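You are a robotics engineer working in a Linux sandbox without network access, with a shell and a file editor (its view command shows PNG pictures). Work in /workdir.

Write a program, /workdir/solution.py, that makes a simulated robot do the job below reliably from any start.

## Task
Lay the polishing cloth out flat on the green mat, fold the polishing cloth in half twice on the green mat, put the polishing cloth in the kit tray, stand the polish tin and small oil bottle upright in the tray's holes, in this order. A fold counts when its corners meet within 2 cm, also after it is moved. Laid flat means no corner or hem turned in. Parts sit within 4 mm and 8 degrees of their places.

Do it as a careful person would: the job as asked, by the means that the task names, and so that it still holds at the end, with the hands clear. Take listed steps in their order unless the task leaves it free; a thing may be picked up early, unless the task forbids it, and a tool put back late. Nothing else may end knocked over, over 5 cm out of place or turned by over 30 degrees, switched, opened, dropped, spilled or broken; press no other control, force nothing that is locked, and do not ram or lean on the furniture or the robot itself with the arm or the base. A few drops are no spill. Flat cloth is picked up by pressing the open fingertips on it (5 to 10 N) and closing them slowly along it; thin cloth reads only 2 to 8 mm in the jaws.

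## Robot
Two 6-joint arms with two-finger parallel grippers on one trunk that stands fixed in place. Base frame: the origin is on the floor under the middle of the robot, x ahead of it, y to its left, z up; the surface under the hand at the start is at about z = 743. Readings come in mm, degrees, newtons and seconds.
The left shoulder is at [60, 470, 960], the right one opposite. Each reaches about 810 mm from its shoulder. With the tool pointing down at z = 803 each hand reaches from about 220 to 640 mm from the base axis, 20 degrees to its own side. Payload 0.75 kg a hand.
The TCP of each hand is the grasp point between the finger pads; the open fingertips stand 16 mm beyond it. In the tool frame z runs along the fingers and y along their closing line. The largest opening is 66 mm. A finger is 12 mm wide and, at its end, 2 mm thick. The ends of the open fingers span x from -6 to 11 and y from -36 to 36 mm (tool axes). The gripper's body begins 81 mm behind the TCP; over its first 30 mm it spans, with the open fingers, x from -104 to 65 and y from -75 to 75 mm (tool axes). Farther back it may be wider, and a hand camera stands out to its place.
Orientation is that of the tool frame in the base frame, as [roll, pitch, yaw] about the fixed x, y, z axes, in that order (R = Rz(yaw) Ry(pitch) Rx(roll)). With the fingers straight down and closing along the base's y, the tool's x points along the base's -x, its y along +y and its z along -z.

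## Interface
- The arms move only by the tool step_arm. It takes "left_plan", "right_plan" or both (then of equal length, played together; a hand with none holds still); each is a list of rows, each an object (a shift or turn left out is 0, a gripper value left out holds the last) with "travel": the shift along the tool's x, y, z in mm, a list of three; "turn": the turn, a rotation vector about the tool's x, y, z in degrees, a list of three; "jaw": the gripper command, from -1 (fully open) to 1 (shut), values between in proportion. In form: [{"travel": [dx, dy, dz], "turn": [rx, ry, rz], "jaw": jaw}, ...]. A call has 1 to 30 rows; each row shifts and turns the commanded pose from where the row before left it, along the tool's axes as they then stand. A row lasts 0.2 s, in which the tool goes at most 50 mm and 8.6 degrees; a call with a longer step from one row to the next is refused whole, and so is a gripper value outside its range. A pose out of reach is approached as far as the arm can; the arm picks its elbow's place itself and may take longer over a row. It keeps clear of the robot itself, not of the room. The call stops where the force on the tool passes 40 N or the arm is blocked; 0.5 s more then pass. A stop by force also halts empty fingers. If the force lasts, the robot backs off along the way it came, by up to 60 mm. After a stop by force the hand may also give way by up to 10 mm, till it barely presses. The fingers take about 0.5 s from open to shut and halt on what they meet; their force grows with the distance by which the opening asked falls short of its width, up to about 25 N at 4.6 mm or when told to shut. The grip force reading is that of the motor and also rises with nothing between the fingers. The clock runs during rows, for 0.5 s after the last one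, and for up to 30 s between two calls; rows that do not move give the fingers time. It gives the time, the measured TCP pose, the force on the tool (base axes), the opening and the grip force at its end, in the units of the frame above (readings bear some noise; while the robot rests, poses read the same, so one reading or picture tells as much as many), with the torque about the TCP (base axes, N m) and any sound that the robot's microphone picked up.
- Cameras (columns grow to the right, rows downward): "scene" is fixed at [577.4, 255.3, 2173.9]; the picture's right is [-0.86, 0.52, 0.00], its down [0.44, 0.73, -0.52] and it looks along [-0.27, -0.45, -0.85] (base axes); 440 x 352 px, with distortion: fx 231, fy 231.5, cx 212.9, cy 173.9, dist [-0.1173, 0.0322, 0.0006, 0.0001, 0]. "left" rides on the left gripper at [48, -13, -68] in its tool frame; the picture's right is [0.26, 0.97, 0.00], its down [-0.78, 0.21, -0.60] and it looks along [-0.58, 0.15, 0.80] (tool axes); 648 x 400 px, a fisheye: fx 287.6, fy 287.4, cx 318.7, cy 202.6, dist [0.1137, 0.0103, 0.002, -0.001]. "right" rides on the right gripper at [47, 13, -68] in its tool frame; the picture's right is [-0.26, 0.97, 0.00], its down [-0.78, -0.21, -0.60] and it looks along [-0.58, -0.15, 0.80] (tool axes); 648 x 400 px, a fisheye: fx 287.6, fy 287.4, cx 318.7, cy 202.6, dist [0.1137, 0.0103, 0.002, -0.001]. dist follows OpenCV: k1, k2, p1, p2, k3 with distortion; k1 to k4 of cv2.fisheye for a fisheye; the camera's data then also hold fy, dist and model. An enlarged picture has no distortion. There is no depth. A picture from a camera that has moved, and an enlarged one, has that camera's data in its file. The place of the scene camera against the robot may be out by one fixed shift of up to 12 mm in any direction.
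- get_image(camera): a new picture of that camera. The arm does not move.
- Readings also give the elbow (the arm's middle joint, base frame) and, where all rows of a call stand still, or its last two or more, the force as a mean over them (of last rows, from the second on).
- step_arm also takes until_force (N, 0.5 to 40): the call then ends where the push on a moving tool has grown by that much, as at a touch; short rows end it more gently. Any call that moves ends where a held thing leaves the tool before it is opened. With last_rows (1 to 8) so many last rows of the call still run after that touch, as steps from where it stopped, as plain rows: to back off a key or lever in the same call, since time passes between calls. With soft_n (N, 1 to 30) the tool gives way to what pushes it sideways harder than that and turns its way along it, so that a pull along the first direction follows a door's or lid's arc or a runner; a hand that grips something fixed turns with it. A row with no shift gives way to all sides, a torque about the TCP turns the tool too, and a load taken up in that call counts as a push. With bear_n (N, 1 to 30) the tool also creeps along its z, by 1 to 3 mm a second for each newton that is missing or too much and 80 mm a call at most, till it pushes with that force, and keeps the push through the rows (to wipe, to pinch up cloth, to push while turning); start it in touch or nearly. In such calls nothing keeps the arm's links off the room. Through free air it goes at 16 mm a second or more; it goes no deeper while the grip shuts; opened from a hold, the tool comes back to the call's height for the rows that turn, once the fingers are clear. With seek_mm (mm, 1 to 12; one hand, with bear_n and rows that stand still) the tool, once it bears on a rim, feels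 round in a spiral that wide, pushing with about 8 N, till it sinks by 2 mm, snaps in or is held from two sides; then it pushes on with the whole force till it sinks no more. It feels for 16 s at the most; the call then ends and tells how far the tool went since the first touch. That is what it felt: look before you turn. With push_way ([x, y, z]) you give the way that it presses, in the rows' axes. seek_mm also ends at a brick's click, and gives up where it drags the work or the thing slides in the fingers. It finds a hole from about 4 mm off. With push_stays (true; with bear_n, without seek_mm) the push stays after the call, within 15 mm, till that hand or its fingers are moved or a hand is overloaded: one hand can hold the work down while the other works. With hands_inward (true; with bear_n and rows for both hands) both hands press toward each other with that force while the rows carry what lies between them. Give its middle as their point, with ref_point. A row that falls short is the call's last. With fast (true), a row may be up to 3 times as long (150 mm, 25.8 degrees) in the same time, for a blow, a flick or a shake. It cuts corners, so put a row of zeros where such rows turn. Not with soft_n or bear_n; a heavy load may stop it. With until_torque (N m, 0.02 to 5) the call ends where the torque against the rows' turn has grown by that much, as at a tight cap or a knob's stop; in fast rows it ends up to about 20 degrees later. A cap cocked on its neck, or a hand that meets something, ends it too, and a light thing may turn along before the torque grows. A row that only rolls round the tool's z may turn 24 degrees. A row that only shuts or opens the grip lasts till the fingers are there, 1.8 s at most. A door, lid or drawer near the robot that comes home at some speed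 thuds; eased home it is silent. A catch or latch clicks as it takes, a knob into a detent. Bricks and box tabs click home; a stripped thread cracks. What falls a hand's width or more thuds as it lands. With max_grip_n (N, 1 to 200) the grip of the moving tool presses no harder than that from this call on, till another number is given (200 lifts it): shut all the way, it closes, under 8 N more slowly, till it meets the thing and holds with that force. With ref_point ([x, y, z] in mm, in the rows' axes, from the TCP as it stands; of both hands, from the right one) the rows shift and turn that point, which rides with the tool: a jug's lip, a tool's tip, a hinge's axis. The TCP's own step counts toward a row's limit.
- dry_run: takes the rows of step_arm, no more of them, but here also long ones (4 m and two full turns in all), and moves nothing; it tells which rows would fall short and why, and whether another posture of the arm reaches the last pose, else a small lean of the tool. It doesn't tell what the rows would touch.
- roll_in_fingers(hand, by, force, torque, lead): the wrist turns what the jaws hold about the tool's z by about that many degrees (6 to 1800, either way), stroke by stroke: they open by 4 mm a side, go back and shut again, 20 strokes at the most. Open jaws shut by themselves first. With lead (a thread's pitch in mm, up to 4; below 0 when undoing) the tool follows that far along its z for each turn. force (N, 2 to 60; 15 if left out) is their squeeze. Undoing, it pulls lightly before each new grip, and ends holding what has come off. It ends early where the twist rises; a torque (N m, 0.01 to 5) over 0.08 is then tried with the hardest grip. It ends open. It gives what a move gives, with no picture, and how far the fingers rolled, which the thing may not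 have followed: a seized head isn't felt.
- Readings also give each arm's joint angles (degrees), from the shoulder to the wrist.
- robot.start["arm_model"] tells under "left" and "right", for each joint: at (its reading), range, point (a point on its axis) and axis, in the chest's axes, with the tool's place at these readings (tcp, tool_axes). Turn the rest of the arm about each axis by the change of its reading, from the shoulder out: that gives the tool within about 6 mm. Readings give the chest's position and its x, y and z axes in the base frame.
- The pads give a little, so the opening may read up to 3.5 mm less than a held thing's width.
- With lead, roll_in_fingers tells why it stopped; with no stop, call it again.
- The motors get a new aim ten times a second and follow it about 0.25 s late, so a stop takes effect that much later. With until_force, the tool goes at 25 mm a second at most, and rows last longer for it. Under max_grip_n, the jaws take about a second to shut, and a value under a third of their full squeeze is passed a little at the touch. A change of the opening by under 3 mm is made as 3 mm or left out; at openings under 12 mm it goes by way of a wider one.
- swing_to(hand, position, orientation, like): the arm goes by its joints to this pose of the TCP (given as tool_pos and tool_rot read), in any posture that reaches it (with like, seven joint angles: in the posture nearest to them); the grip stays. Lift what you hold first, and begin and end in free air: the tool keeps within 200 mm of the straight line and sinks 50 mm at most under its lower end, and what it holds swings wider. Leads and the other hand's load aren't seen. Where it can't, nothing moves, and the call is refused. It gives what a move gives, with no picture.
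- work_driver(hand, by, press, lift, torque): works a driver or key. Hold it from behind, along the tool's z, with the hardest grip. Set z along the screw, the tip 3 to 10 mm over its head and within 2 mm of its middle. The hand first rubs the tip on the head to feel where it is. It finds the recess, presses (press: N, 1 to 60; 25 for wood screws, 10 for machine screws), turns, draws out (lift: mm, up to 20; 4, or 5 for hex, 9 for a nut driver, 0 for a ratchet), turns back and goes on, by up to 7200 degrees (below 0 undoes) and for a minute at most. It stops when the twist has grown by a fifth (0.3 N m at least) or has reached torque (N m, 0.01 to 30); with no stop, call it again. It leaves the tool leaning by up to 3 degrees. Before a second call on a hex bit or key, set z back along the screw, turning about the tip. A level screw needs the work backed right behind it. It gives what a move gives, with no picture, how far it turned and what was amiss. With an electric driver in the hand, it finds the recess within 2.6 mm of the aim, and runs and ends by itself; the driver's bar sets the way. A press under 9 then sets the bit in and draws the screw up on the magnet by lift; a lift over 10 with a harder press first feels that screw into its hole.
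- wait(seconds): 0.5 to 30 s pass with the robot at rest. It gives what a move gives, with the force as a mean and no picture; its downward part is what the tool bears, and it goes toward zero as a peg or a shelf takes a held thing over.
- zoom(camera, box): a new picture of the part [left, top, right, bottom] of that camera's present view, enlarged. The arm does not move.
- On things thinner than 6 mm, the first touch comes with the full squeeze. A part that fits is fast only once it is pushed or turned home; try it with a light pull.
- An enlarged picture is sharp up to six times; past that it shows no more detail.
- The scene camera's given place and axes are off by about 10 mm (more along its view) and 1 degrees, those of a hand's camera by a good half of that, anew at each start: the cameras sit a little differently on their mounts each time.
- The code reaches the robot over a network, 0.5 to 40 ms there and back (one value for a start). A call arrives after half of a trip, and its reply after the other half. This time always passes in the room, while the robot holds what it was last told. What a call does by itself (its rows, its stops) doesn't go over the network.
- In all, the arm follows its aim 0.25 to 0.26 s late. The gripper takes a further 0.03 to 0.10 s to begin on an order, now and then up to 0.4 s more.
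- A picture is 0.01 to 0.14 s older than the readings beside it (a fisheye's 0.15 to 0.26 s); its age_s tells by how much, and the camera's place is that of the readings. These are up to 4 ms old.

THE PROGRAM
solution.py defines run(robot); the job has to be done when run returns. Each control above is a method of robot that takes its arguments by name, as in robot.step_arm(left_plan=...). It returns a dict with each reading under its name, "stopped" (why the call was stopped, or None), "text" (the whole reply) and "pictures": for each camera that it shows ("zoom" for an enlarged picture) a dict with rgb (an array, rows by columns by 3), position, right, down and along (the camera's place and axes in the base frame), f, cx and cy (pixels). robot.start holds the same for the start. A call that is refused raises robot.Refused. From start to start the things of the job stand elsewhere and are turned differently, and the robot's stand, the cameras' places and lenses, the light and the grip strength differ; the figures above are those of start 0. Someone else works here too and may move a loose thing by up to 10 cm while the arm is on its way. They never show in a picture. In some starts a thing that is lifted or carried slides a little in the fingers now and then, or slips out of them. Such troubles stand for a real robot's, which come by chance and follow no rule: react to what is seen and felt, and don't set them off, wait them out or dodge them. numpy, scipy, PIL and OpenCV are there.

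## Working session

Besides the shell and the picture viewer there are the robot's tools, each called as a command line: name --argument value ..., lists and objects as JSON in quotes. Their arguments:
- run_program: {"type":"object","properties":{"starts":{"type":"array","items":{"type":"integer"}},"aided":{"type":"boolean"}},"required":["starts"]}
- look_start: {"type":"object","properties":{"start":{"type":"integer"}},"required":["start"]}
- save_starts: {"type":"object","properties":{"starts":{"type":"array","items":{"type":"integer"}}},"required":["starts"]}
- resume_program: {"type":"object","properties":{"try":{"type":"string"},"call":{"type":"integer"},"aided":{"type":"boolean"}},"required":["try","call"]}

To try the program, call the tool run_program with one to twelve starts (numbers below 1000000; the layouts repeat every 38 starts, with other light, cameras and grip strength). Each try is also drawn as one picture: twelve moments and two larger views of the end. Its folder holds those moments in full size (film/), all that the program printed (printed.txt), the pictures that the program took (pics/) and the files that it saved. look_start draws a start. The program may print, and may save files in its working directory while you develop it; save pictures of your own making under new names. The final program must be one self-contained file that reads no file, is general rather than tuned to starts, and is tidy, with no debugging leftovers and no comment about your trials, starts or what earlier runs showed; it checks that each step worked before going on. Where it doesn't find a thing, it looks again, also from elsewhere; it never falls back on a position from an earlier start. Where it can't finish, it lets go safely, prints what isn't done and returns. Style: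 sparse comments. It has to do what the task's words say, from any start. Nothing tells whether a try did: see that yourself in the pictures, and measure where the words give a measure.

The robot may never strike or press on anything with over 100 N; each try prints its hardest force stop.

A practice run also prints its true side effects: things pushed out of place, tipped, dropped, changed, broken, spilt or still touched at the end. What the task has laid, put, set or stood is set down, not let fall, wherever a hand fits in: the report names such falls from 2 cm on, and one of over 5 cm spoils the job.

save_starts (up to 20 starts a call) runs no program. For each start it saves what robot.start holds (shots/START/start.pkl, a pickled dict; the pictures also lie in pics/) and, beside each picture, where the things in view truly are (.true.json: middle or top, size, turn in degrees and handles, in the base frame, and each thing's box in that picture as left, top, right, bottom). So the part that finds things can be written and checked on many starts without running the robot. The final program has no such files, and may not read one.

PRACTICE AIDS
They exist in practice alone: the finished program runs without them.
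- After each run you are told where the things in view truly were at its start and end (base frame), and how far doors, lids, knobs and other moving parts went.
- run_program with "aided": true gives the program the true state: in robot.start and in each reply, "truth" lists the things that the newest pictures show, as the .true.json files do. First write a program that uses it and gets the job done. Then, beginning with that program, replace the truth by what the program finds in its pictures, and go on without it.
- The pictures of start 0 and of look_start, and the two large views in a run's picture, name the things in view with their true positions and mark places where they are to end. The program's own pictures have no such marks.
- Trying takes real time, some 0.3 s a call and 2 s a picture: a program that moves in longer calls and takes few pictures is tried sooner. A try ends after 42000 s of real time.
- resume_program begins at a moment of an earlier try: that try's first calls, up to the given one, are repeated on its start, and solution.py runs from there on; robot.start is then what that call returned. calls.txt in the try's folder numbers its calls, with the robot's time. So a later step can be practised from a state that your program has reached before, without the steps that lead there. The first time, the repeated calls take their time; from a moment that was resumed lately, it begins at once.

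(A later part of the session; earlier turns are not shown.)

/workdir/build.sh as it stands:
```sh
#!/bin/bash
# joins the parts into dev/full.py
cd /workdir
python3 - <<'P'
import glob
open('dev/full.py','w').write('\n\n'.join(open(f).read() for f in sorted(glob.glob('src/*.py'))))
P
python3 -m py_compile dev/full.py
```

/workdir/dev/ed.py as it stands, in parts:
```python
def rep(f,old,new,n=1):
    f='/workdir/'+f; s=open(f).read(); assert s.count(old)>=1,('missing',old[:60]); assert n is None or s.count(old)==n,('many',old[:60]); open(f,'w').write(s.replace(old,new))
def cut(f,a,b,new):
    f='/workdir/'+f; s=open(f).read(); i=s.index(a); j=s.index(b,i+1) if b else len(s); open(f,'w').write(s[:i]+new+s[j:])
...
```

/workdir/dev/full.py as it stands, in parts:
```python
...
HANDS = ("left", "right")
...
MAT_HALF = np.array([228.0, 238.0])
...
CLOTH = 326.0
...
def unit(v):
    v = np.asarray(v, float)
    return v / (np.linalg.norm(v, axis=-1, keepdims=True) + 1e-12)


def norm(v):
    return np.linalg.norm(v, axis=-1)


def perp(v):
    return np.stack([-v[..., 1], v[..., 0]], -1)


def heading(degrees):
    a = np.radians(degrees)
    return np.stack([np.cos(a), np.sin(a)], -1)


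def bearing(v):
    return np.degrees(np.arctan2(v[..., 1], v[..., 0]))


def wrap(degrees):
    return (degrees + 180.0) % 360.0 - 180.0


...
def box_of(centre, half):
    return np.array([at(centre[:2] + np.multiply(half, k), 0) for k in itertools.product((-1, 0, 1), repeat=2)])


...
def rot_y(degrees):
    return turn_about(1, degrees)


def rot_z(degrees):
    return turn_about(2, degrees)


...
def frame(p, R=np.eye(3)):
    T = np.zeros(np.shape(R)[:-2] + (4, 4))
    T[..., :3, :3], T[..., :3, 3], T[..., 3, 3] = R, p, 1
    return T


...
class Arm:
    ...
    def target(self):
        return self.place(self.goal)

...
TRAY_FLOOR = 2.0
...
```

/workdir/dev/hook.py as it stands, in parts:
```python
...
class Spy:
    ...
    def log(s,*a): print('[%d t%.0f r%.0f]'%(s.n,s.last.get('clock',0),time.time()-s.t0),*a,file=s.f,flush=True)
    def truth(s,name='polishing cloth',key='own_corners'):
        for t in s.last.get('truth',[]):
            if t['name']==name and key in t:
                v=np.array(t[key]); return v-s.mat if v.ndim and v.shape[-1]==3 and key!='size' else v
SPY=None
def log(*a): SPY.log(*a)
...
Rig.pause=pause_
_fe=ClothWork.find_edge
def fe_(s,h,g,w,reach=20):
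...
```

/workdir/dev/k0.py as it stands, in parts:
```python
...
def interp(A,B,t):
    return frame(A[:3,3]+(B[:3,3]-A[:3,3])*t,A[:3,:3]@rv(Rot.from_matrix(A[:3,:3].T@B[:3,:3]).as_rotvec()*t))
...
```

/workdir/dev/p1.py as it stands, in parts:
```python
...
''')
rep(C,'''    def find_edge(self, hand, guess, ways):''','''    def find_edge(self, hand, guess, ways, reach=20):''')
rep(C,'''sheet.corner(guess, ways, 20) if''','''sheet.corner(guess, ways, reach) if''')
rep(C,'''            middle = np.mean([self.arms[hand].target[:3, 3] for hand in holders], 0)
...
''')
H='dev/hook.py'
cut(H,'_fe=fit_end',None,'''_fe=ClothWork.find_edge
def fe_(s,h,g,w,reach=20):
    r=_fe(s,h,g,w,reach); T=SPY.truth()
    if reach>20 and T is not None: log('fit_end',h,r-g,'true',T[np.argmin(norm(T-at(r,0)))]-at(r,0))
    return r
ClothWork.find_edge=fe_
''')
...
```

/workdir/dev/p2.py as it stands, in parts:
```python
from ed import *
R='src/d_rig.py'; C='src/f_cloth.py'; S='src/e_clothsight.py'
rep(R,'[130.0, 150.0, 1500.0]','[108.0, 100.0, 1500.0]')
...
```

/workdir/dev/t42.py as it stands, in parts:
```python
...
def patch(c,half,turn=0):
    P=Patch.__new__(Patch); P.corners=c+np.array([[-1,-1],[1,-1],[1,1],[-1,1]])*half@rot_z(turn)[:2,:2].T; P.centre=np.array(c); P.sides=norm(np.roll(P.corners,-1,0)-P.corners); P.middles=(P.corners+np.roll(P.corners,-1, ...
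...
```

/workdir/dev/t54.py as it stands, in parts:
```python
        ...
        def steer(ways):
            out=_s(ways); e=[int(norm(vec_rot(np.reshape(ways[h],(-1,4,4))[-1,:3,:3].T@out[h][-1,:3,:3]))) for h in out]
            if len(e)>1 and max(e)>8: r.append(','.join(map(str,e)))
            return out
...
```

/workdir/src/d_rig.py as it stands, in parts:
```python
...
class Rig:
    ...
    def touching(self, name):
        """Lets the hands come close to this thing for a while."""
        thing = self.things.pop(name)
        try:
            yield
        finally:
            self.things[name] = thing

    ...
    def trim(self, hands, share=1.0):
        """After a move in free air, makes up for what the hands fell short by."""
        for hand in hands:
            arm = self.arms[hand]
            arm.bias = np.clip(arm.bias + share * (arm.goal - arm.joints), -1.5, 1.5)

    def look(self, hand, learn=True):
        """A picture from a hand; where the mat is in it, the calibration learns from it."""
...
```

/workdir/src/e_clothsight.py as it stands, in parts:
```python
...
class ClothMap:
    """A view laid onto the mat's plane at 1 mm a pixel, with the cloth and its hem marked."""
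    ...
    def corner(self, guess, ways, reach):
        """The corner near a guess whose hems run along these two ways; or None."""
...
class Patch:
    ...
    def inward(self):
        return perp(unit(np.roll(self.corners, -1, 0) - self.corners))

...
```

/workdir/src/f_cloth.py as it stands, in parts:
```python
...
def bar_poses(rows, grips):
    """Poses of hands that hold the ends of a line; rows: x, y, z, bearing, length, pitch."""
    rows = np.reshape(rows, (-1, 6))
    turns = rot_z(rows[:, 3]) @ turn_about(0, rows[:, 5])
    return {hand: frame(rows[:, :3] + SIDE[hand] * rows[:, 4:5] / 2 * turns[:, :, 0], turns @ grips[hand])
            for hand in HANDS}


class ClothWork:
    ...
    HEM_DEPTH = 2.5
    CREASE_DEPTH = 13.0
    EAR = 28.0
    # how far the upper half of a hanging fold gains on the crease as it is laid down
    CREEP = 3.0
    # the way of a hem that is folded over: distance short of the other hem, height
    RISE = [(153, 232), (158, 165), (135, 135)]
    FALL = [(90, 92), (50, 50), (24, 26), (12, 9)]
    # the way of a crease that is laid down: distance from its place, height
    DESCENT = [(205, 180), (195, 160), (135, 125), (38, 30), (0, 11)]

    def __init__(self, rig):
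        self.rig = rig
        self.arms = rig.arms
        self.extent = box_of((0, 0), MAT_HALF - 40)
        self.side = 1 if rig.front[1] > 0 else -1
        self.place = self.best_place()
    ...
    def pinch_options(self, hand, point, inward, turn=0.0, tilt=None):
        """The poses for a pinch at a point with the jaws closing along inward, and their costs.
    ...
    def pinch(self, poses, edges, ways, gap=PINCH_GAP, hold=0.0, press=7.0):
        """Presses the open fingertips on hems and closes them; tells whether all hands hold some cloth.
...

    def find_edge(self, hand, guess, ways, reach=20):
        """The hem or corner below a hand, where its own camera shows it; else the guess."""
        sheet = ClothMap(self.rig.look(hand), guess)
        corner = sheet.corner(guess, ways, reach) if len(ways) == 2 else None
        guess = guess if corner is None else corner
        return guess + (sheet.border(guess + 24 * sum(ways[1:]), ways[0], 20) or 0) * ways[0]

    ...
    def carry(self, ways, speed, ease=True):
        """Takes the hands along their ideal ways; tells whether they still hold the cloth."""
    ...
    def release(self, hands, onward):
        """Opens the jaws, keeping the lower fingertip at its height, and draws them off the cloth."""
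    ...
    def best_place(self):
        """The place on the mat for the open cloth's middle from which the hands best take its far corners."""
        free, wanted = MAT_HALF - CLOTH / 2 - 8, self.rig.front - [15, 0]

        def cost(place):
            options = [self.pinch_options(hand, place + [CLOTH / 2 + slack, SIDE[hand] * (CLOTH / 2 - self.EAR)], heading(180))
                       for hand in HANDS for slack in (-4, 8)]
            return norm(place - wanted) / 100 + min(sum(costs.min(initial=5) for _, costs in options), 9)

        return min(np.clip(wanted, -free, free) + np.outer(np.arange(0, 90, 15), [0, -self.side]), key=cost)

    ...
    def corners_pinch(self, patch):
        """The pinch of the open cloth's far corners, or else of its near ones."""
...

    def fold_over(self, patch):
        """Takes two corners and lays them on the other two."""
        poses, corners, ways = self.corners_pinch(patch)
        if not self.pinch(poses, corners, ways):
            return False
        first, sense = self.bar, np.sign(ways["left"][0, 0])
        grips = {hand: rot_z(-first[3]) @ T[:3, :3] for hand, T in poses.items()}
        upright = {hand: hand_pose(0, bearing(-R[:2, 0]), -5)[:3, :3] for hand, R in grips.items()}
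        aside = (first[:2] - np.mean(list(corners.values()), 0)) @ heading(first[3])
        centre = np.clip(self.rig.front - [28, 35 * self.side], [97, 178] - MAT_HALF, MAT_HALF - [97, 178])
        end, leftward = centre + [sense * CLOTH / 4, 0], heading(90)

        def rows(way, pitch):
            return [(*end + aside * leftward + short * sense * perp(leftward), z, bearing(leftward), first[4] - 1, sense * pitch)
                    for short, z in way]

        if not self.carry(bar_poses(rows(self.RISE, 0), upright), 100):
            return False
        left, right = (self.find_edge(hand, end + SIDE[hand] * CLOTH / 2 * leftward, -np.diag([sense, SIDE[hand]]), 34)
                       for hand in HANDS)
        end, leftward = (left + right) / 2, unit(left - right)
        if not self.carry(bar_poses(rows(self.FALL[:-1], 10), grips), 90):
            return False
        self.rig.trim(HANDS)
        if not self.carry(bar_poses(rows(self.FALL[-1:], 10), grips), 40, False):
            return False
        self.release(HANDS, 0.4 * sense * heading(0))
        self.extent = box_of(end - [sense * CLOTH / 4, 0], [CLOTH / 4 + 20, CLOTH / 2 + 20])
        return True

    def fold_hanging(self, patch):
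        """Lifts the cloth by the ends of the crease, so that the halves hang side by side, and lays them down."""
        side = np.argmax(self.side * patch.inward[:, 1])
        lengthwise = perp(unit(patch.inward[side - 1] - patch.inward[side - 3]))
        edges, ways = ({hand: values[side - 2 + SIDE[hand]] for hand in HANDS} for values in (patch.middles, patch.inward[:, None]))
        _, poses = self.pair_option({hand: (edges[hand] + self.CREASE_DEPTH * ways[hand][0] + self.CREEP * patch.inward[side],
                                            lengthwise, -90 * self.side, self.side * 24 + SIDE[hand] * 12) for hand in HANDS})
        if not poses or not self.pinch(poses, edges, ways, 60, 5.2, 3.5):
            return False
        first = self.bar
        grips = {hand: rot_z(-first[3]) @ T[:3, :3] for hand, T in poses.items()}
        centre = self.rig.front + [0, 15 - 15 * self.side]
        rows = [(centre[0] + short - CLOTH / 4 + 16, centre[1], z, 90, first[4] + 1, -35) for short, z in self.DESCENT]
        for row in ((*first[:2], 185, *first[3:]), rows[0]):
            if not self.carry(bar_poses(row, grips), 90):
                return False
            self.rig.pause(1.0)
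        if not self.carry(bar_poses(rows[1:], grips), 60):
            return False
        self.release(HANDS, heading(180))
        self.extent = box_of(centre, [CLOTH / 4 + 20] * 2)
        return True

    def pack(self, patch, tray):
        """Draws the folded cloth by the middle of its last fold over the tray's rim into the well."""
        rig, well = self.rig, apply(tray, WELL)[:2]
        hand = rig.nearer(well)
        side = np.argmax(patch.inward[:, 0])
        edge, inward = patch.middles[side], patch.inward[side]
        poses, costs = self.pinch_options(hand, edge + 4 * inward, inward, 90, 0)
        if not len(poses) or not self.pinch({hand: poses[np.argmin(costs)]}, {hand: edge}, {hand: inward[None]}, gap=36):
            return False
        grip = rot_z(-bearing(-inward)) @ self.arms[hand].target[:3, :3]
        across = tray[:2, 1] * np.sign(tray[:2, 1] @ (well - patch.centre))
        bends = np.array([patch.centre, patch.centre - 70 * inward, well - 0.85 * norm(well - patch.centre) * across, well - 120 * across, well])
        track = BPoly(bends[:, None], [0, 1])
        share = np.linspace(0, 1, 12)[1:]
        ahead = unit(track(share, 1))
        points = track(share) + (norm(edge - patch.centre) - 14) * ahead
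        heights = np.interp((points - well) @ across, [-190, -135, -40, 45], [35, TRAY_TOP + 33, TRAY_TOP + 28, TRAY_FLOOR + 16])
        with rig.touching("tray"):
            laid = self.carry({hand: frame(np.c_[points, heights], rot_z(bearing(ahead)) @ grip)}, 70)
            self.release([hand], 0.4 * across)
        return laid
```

```bash
cd /workdir/dev; cp ../old/e_clothsight_072.py ../src/e_clothsight.py; cat > p3.py <<'E'
from ed import *
R='src/d_rig.py'; C='src/f_cloth.py'; S='src/e_clothsight.py'; H='dev/hook.py'
rep(C,'''    def find_edge(self, hand, guess, ways, reach=20):''','''    def find_edge(self, hand, guess, ways):''')
rep(C,'''sheet.corner(guess, ways, reach) if''','''sheet.corner(guess, ways, 20) if''')
cut(C,"    RISE = ","    # the way of a crease","    ARC = [(153, 232), (162, 162), (135, 135), (90, 92), (50, 50), (24, 26), (12, 9)]\n")
cut(C,'    def fold_over','    def fold_hanging','''    def fold_over(self, patch):
        """Takes two corners and lays them on the other two."""
        poses, corners, ways = self.corners_pinch(patch)
        if not self.pinch(poses, corners, ways):
            return False
        first, sense = self.bar, np.sign(ways["left"][0, 0])
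        grips = {hand: rot_z(-first[3]) @ T[:3, :3] for hand, T in poses.items()}
        aside = sense * (first[:2] - np.mean(list(corners.values()), 0)) @ heading(first[3])
        onward = sense * heading(0)
        end = np.clip(self.rig.front - [28, 30 * self.side], [97, 175] - MAT_HALF, MAT_HALF - [97, 175]) + CLOTH / 4 * onward

        def fold(arc, pitch, *pace):
            rows = [(*end + aside * perp(onward) - short * onward, z, bearing(sense * perp(onward)), first[4] - 1, sense * pitch)
                    for short, z in arc]
            return self.carry(bar_poses(rows, grips), *pace)

        if not fold(self.ARC[:1], 0, 100):
            return False
        width = patch.sides[np.argmin(patch.inward @ onward)]
        end, onward = fit_end([ClothMap(self.rig.look(hand), end) for hand in HANDS], end, onward, width)
        if not fold(self.ARC[1:-1], 10, 90):
            return False
        self.rig.trim(HANDS)
        if not fold(self.ARC[-1:], 10, 40, False):
            return False
        self.release(HANDS, 0.4 * onward)
        self.extent = box_of(end - CLOTH / 4 * onward, [CLOTH / 4 + 20, CLOTH / 2 + 20])
        return True

''')
rep(C,'self.rig.front - [15, 0]','self.rig.front - [15, 22 * self.side]')
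cut(C,'''        poses, costs = self.pinch_options(hand, edge + 4 * inward''',None,'''        poses, costs = self.pinch_options(hand, edge + 9 * inward, inward, 90, 0)
        if not len(poses) or not self.pinch({hand: poses[np.argmin(costs)]}, {hand: edge}, {hand: inward[None]}, 46, press=10):
            return False
        grip = rot_z(-bearing(-inward)) @ self.arms[hand].target[:3, :3]
        across = tray[:2, 1] * np.sign(tray[:2, 1] @ (well - patch.centre))
        bends = np.array([patch.centre, patch.centre - 70 * inward, well - 0.85 * norm(well - patch.centre) * across, well - 120 * across, well])
        track = BPoly(bends[:, None], [0, 1])
        share = np.linspace(0, 1, 12)[1:]
        ahead = unit(track(share, 1))
        points = track(share) + (norm(edge - patch.centre) - 24) * ahead
        runs, marks = (points - points[-1]) @ across, [-450, -255, -175, -60, 0]
        heights = np.interp(runs, marks, [30, 57, 105, 100, TRAY_FLOOR + 16])
        # with the fingertips leading, the layers stay equally taut
        pitches = np.interp(runs, marks, [-15, -35, -35, -35, -15])
        with rig.touching("tray"):
            laid = self.carry({hand: frame(np.c_[points, heights], rot_z(bearing(ahead)) @ rot_y(pitches) @ grip)}, 120)
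            self.release([hand], 0.4 * across)
        return laid
''')
cut(H,'_fe=ClothWork',None,'''_fe=fit_end
def fit_end(S,m,o,w):
    r=_fe(S,m,o,w); T=SPY.truth()
    if T is not None: T=T[np.argsort(T[:,2])[:2]]; log('fit_end',r[0]-m,'%.0f'%wrap(bearing(r[1])-bearing(o)),'true',T[:,:2].mean(0)-r[0],'%.1f'%(wrap(2*(bearing(T[0]-T[1])+90-bearing(r[1])))/2))
    return r
''')
rep('dev/t54.py',"if len(e)>1 and max(e)>8","if max(e)>8")
E
python3 p3.py; ../build.sh; S=7,11,1,26,0,25,18 python3 t54.py 0,0 -8,4; grep -h -A6 'CHECKPOINT strip' ../runs/073_start{0,28,7}/log.txt | cut -c1-200;  grep -h -A9 'CHECKPOINT strip' ../runs/073_start6/log.txt | cut -c1-230
```

```text
 7 [393 -69] [415 -22] T-79/24,79/18 ok T0/36,0/12 5,29 6,24 23,20 ok T90/0 ok
             T-85/18,83/18 ok T4/30,4/6 0,26 0,18 29,22 ok T94/0 ok
11 [393  31] [415  22] T-79/18,79/24 ok T0/12,0/36 29,5 24,0 21,28 ok T90/0 ok
             T-85/12,83/30 0,10 0,10 ok T4/6,4/30 21,0 18,0 25,28 ok T94/0 ok
 1 [393  81] [415  22] T-79/18,79/24 ok T0/12,0/36 29,5 24,0 21,28 ok T90/0 ok
             T-85/12,83/30 0,10 0,10 ok T4/6,4/30 21,0 18,0 25,28 ok T94/0 ok
26 [393 131] [415  64] T-89/12,69/29 0,11 0,12 ok T0/6,0/30 16,0 17,0 25,28 ok T90/0 ok
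             T-85/6,73/29 0,11 0,12 ok T4/6,4/30 16,5 17,0 25,28 ok T94/0 ok
 0 [493 -19] [436 -22] T-79/30,79/24 10,5 10,10 ok T0/36,0/12 5,29 6,24 23,20 ok T90/0 ok
             T-75/24,83/24 ok T4/30,4/6 0,26 0,18 29,22 ok T94/0 ok
25 [493  81] [436  22] T-79/24,79/30 5,10 10,10 ok T0/12,0/36 29,5 24,0 21,28 ok T90/0 ok
             T-85/18,73/29 0,11 6,12 ok T4/6,4/30 21,0 18,0 25,28 ok T94/0 ok
18 [543 -69] [486 -22] T-90/0,90/0 ok T0/36,0/12 0,29 6,24 23,20 ok T90/0 ok
             T-86/0,94/0 ok T4/36,4/12 5,33 0,24 23,20 ok T94/0 ok
[167 t234 r595] CHECKPOINT strip
[167 t234 r595] fold False
--
[181 t269 r697] CHECKPOINT strip
[181 t269 r697] fold False
--
[161 t249 r581] CHECKPOINT strip
[161 t249 r581] fold False
[172 t257 r660] CHECKPOINT strip
[175 t266 r665] find_edge ('left', array([-1., -0.]))
[176 t266 r666] find_edge ('right', array([1., 0.]))
[179 t270 r672] jaws [('l', array([-2.1,  0.9, -0.2]), array([-10.,   8.,  10.]), 59.7, 0.0), ('r', array([1.7, 1.2, 3.1]), array([ -4., -10.,  12.]), 60.1, 0.6)]
[180 t274 r691] STOP step_arm stopped in row 12 (left hand): the held thing left the tool;
[183 t277 r703] jaws [('l', array([-0.9, -0. ,  2. ]), array([-9.,  7.,  1.]), 4.6, 0.3), ('r', array([-0. , -1.9,  0.3]), array([-1., -3., -2.]), 5.0, 0.7)]
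[184 t278 r707] pinch (True, [4.6, 5.0], [('l', [4, -54, 1], 0, 6), ('r', [-127, -57, 3], 0, 24)], 'W11')
[187 t283 r724] hang [[-14, 51, -186], [-24, 40, -170], [15, -14, -172], [0, 1, -176]] dz -1 [4.6, 4.6]
[190 t290 r749] hang [[-24, 53, -179], [-25, 37, -165], [22, 3, -176], [5, 20, -179]] dz -4 [4.6, 4.6]
[196 t300 r782] fold True
```

```bash
cd /workdir && ls && wc -l src/*.py && cat build.sh exp.sh && cat src/a_geometry.py src/b_arm.py
```

```text
__pycache__
build.sh
dev
exp.sh
mont.py
old
pics
runs
shots
solution.py
src
start0
summ.py
  151 src/a_geometry.py
  185 src/b_arm.py
  172 src/c_view.py
  357 src/d_rig.py
  190 src/e_clothsight.py
  395 src/f_cloth.py
  107 src/g_kitsight.py
  178 src/h_kit.py
 1735 total
#!/bin/bash
# joins the parts into dev/full.py
cd /workdir
python3 - <<'P'
import glob
open('dev/full.py','w').write('\n\n'.join(open(f).read() for f in sorted(glob.glob('src/*.py'))))
P
python3 -m py_compile dev/full.py
#!/bin/bash
# exp.sh file: solution.py = parts + hooks + experiment
cd /workdir; ./build.sh && cat dev/full.py dev/hook.py $1 > solution.py && python3 -m py_compile solution.py
"""Spread, fold and pack a polishing cloth, then stand the tin and the bottle in the tray.

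Places are given in the mat's frame: origin in the middle of its top, x away from the
robot, y to the robot's left, z up, in mm. Hand poses are those of the fingertips.
"""
import contextlib
import copy
import itertools

import cv2
import numpy as np
from scipy import ndimage
from scipy.interpolate import BPoly
from scipy.optimize import least_squares
from scipy.spatial import cKDTree
from scipy.spatial.transform import Rotation

HANDS = ("left", "right")
SIDE = {"left": 1, "right": -1}
OTHER = {"left": "right", "right": "left"}
UP = np.array([0.0, 0.0, 1.0])

TIP = 16.0
FULL_GAP = 66.0
MAT_HEIGHT = 743.0
MAT_HALF = np.array([228.0, 238.0])
GRID_PITCH = 20.0
GRID_ORIGIN = np.array([10.0, 0.0])
CLOTH = 326.0


class Failure(Exception):
    """A step that could not be done."""


# ---------------------------------------------------------------- geometry

def unit(v):
    v = np.asarray(v, float)
    return v / (np.linalg.norm(v, axis=-1, keepdims=True) + 1e-12)


def norm(v):
    return np.linalg.norm(v, axis=-1)


def perp(v):
    return np.stack([-v[..., 1], v[..., 0]], -1)


def heading(degrees):
    a = np.radians(degrees)
    return np.stack([np.cos(a), np.sin(a)], -1)


def bearing(v):
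    return np.degrees(np.arctan2(v[..., 1], v[..., 0]))


def wrap(degrees):
    return (degrees + 180.0) % 360.0 - 180.0


def at(xy, z):
    return np.array([xy[0], xy[1], z], float)


def ring_of(centre, radius, z=0.0):
    return np.c_[centre[:2] + radius * heading(np.arange(0, 360, 30)), np.full(12, z)]


def box_of(centre, half):
    return np.array([at(centre[:2] + np.multiply(half, k), 0) for k in itertools.product((-1, 0, 1), repeat=2)])


def hull_of(points, margin):
    """Twelve points round the given ones, so far outside them."""
    ways = heading(np.arange(15, 360, 30))
    return np.c_[points[np.argmax(points[:, :2] @ ways.T, 0), :2] + margin * ways, np.zeros(12)]


def turn_about(axis, degrees):
    """Rotation matrices about a coordinate axis, for any shape of angles."""
    a = np.radians(degrees)
    i, j = (axis + 1) % 3, (axis + 2) % 3
    R = np.zeros(np.shape(a) + (3, 3))
    R[..., axis, axis] = 1
    R[..., i, i] = R[..., j, j] = np.cos(a)
    R[..., j, i] = np.sin(a)
    R[..., i, j] = -np.sin(a)
    return R


def rot_y(degrees):
    return turn_about(1, degrees)


def rot_z(degrees):
    return turn_about(2, degrees)


def rot_vec(degrees):
    return Rotation.from_rotvec(degrees, degrees=True).as_matrix()


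def vec_rot(R):
    return Rotation.from_matrix(R).as_rotvec(degrees=True)


def frame(p, R=np.eye(3)):
    T = np.zeros(np.shape(R)[:-2] + (4, 4))
    T[..., :3, :3], T[..., :3, 3], T[..., 3, 3] = R, p, 1
    return T


def shifted(T, by):
    return frame(T[..., :3, 3] + by, T[..., :3, :3])


def apply(T, points):
    return np.asarray(points, float) @ T[:3, :3].T + T[:3, 3]


def between(A, B, t):
    R = A[:3, :3] @ rot_vec(t * vec_rot(A[:3, :3].T @ B[:3, :3]))
    return frame(A[:3, 3] + t * (B[:3, 3] - A[:3, 3]), R)


def along(way, marks):
    """Poses at fractional indices into a list of poses."""
    return np.array([between(way[int(m)], way[int(m) + 1], m % 1) for m in marks - 1e-9])


def leg_lengths(ways, step, turn):
    """How many steps of this size and turn each leg of the hands' ways takes."""
    return np.max([[max(norm(B[:3, 3] - A[:3, 3]) / step, norm(vec_rot(A[:3, :3].T @ B[:3, :3])) / turn, 1e-3)
                    for A, B in zip(way, way[1:])] for way in ways.values()], 0)


def hand_pose(p, yaw, tilt=0.0):
    """Fingertips at p, level with each other, pointing down and by tilt toward yaw."""
    return frame(p, rot_z(yaw) @ rot_y(180.0 - np.asarray(tilt, float)))


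def climb(score, start, scales, steps):
    """Searches ever finer grids for the values that score best; returns them and their score."""
    grid = np.array(list(itertools.product(*[np.arange(-2, 3) * s if s else [0] for s in scales])))
    for step in steps:
        scores = score(start + step * grid, step)
        start = start + step * grid[np.argmax(scores - 1e-4 * norm(grid))]
    return start, scores.max()
# ---------------------------------------------------------------- arms

class Arm:
    """Kinematics of one arm, as read and as calibrated against the mat."""

    # joint offsets, camera mount shift and turn, sag of shoulder and elbow
    PRIOR = np.array([1.2, 1, 1, 3, 2, 3, 6, 6, 10, 0.5, 0.5, 0.5, 0.3, 0.3])
    # balls (x, y, z from the fingertips, radius) that cover the hand; the first two are the fingers
    BALLS = np.array([[0, 16, -24, 22], [0, -16, -24, 22], [0, 25, -68, 34], [0, -25, -68, 34],
                      [0, 42, -116, 42], [0, -42, -116, 42], [0, 0, -166, 48], [0, 0, -216, 48],
                      [-76, 0, -108, 40], [40, 0, -98, 28]], float)
    RADII = np.r_[BALLS[:, 3], [55] * 4]
    # how far each joint stays off its command: degrees, degrees per burden, degrees per N m
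    FRICTION = np.array([0.3, 0.0, 0.25, 0.15, 0.13, 0.33])
    DRAG = np.array([0.0, 0.55, 0.27, 0.0, 0.0, 0.0])
    SAG = np.array([0.0, 0.95, 0.6, 0.0, 0.0, 0.0])
    SOFTNESS = np.array([0.3, 0.28, 0.24, 0.6, 0.24, 0.0])

    def __init__(self, hand, start):
        model = start["arm_model"][hand]
        points = np.array(model["point"])
        upper = points[3] - points[1]
        self.hand = hand
        self.spin = np.sign(model["axis"][0][2])
        self.shoulder = points[1] + np.round(start["chest position"])
        self.links = norm(upper), norm(points[5] - points[3]), norm(model["tcp"] - points[5]) + TIP
        self.crook = np.degrees(np.arccos(upper[2] / norm(upper))) - model["at"][1]
        self.stops = np.delete(model["range"], 2, 0).T
        self.low = np.maximum(self.stops[0] + 4, [-120, -30, 32, -100, 14, -168])
        self.high = np.minimum(self.stops[1] - 2, [120, 70, 165, 100, 124, 168])
        self.base = np.eye(4)
        self.errors = np.zeros(len(self.PRIOR))
        self.read(start)
        self.mount = np.linalg.inv(self.chain(self.joints)) @ camera_frame(start["pictures"][hand])
        self.command = self.joints - 0.7 * self.SAG * self.burden(self.joints)
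        self.goal = self.joints.copy()
        self.lead = np.zeros(6)
        self.bias = np.zeros(6)

    def read(self, reply):
        key = self.hand + "_"
        if key + "tool_pos" not in reply:
            return
        R = Rotation.from_euler("xyz", reply[key + "tool_rot"], degrees=True).as_matrix()
        self.joints = self.unchain(frame(reply[key + "tool_pos"] + TIP * R[:, 2], R))
        self.force = np.array(reply.get(key + "mean force", reply[key + "wrist_force"]))
        self.posture = list(reply[key + "joint angles"])
        self.gap = reply[key + "finger_gap"]

    def chain(self, q):
        """Fingertip pose in the base frame for joint angles q."""
        q = np.moveaxis(q, -1, 0)
        swivel = rot_z(self.spin * q[0])
        upper = swivel @ rot_y(q[1] + self.crook)
        fore = swivel @ rot_y(q[1] + q[2])
        tool = fore @ rot_z(self.spin * q[3]) @ rot_y(q[4]) @ rot_z(self.spin * q[5])
        tip = sum(R[..., 2] * length for R, length in zip((upper, fore, tool), self.links))
        return frame(self.shoulder + tip, tool)

    def tool(self, q):
        return self.chain(q) @ frame(-TIP * UP)

    def unchain(self, T):
        """Joint angles for fingertip poses in the base frame; out of reach the arm is straight."""
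        a, b, c = self.links
        wrist = T[..., :3, 3] - c * T[..., :3, 2] - self.shoulder
        bend = np.arccos(np.clip((norm(wrist) ** 2 - a * a - b * b) / (2 * a * b), -1, 1))
        lean = np.arctan2(norm(wrist[..., :2]), wrist[..., 2])
        lean = lean - np.arctan2(b * np.sin(bend), a + b * np.cos(bend))
        swivel, lean, bend = bearing(wrist), np.degrees(lean), np.degrees(bend)
        M = np.swapaxes(rot_z(swivel) @ rot_y(lean + bend), -1, -2) @ T[..., :3, :3]
        pitch = np.degrees(np.arccos(np.clip(M[..., 2, 2], -1, 1)))
        roll = np.degrees(np.arctan2(M[..., 2, 1], -M[..., 2, 0]))
        return np.stack([self.spin * swivel, lean - self.crook, bend + self.crook,
                         self.spin * bearing(M[..., 2]), pitch, self.spin * roll], -1)

    def burden(self, q):
        """How heavily the arm's weight bears on each joint."""
        load = np.zeros(q.shape)
        load[..., 2] = np.sin(np.radians(q[..., 1] + q[..., 2]))
        load[..., 1] = np.sin(np.radians(q[..., 1] + self.crook)) + 0.7 * load[..., 2]
        return load

    def offsets(self, q):
        return self.errors[:6] + np.r_[0, self.errors[12:], 0, 0, 0] * (self.burden(q) - [0, 1.4, 0.9, 0, 0, 0])

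    def aim(self, q, press):
        """The command that takes the joints on to q, and there presses down with so many newtons."""
        self.lead = self.lead + np.minimum(np.abs(q - self.goal) / 0.4, 1) * (np.sign(q - self.goal) - self.lead)
        self.goal = q
        burden = self.burden(q)
        levers = np.degrees(self.chain(q) - self.chain(q + np.eye(6)))[:, 2, 3] / 1000
        friction = self.lead * (self.FRICTION + self.DRAG * np.abs(burden))
        command = q + self.bias + friction - self.SAG * burden + self.SOFTNESS * levers * press
        return np.clip(command, self.stops[0] + 0.4, self.stops[1] - 0.4)

    def place(self, q):
        """True fingertip pose in the mat's frame for the readings q."""
        return self.base @ self.chain(q + self.offsets(q))

    def solve(self, T):
        q = self.unchain(np.linalg.inv(self.base) @ T)
        return q - self.offsets(q)

    def margin(self, T, roll=True):
        """Degrees by which poses keep off joint limits and singular postures."""
        q = self.solve(T)
        return np.minimum(q - self.low, self.high - q)[..., :5 + roll].min(-1)

    def within_limits(self, way):
        """The poses of a way that begins here, with each joint held back at its limit."""
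        q = np.degrees(np.unwrap(np.radians(np.vstack([self.goal, self.solve(way)])), axis=0))
        return self.place(np.clip(q[1:], self.low - 1, self.high + 1))

    def balls(self, q):
        """Centres of the balls that cover hand and forearm."""
        T = self.place(q)
        hand = self.BALLS[:, :3] @ np.swapaxes(T[..., :3, :3], -1, -2) + T[..., None, :3, 3]
        forearm = (rot_z(self.spin * q[..., 0]) @ rot_y(q[..., 1] + q[..., 2]))[..., None, :, 2]
        return np.concatenate([hand, hand[..., 7:8, :] - forearm * np.arange(60, 250, 60)[:, None]], -2)

    @property
    def home(self):
        p = at(self.root + [290, -SIDE[self.hand] * 90], 250)
        return hand_pose(p, self.outward(p))

    @property
    def eye(self):
        return self.mount @ frame(self.errors[6:9], rot_vec(self.errors[9:12]))

    @property
    def pose(self):
        return self.place(self.joints)

    @property
    def target(self):
        return self.place(self.goal)

    @property
    def root(self):
        return apply(self.base, self.shoulder)[:2]

    def outward(self, p):
        return bearing(np.asarray(p)[..., :2] - self.root)


class Calibration:
    """Fits the robot's stand, joint offsets and camera mounts to views of the mat."""

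    STAND = np.array([-450.0, -30.0, -MAT_HEIGHT, 0.0])
    STAND_PRIOR = np.array([300.0, 300.0, 1.0, 1.0])
    FLOOR = np.diag(np.square([0.6] * 3 + [0.15] * 3))

    def __init__(self, arms):
        self.arms = arms
        self.shots = {hand: [] for hand in HANDS}
        self.state = np.zeros(4 + 2 * len(Arm.PRIOR))
        self.assign(self.state)

    def assign(self, state):
        stand = self.STAND + self.STAND_PRIOR * state[:4]
        for hand, errors in zip(HANDS, state[4:].reshape(2, -1)):
            self.arms[hand].base = frame(stand[:3], rot_z(stand[3]))
            self.arms[hand].errors = Arm.PRIOR * errors

    def add(self, hand, camera, covariance):
        weight = np.linalg.cholesky(np.linalg.inv(covariance + self.FLOOR)).T
        self.shots[hand].append((self.arms[hand].joints, camera, weight))

    def fit(self):
        shots = {hand: [np.array(column) for column in zip(*rows)]
                 for hand, rows in self.shots.items() if rows}

        def residuals(state):
            self.assign(state)
            out = [state]
            for hand, (joints, cameras, weights) in shots.items():
                model = self.arms[hand].place(joints) @ self.arms[hand].eye
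                turn = vec_rot(model[:, :3, :3] @ np.swapaxes(cameras[:, :3, :3], 1, 2))
                miss = np.einsum("nij,nj->ni", weights, np.c_[(model - cameras)[:, :3, 3], turn])
                out.append((miss / (1 + (norm(miss)[:, None] / 6) ** 2) ** 0.25).ravel())
            return np.concatenate(out)

        self.state = least_squares(residuals, self.state, method="lm", ftol=1e-3).x
        self.assign(self.state)
```

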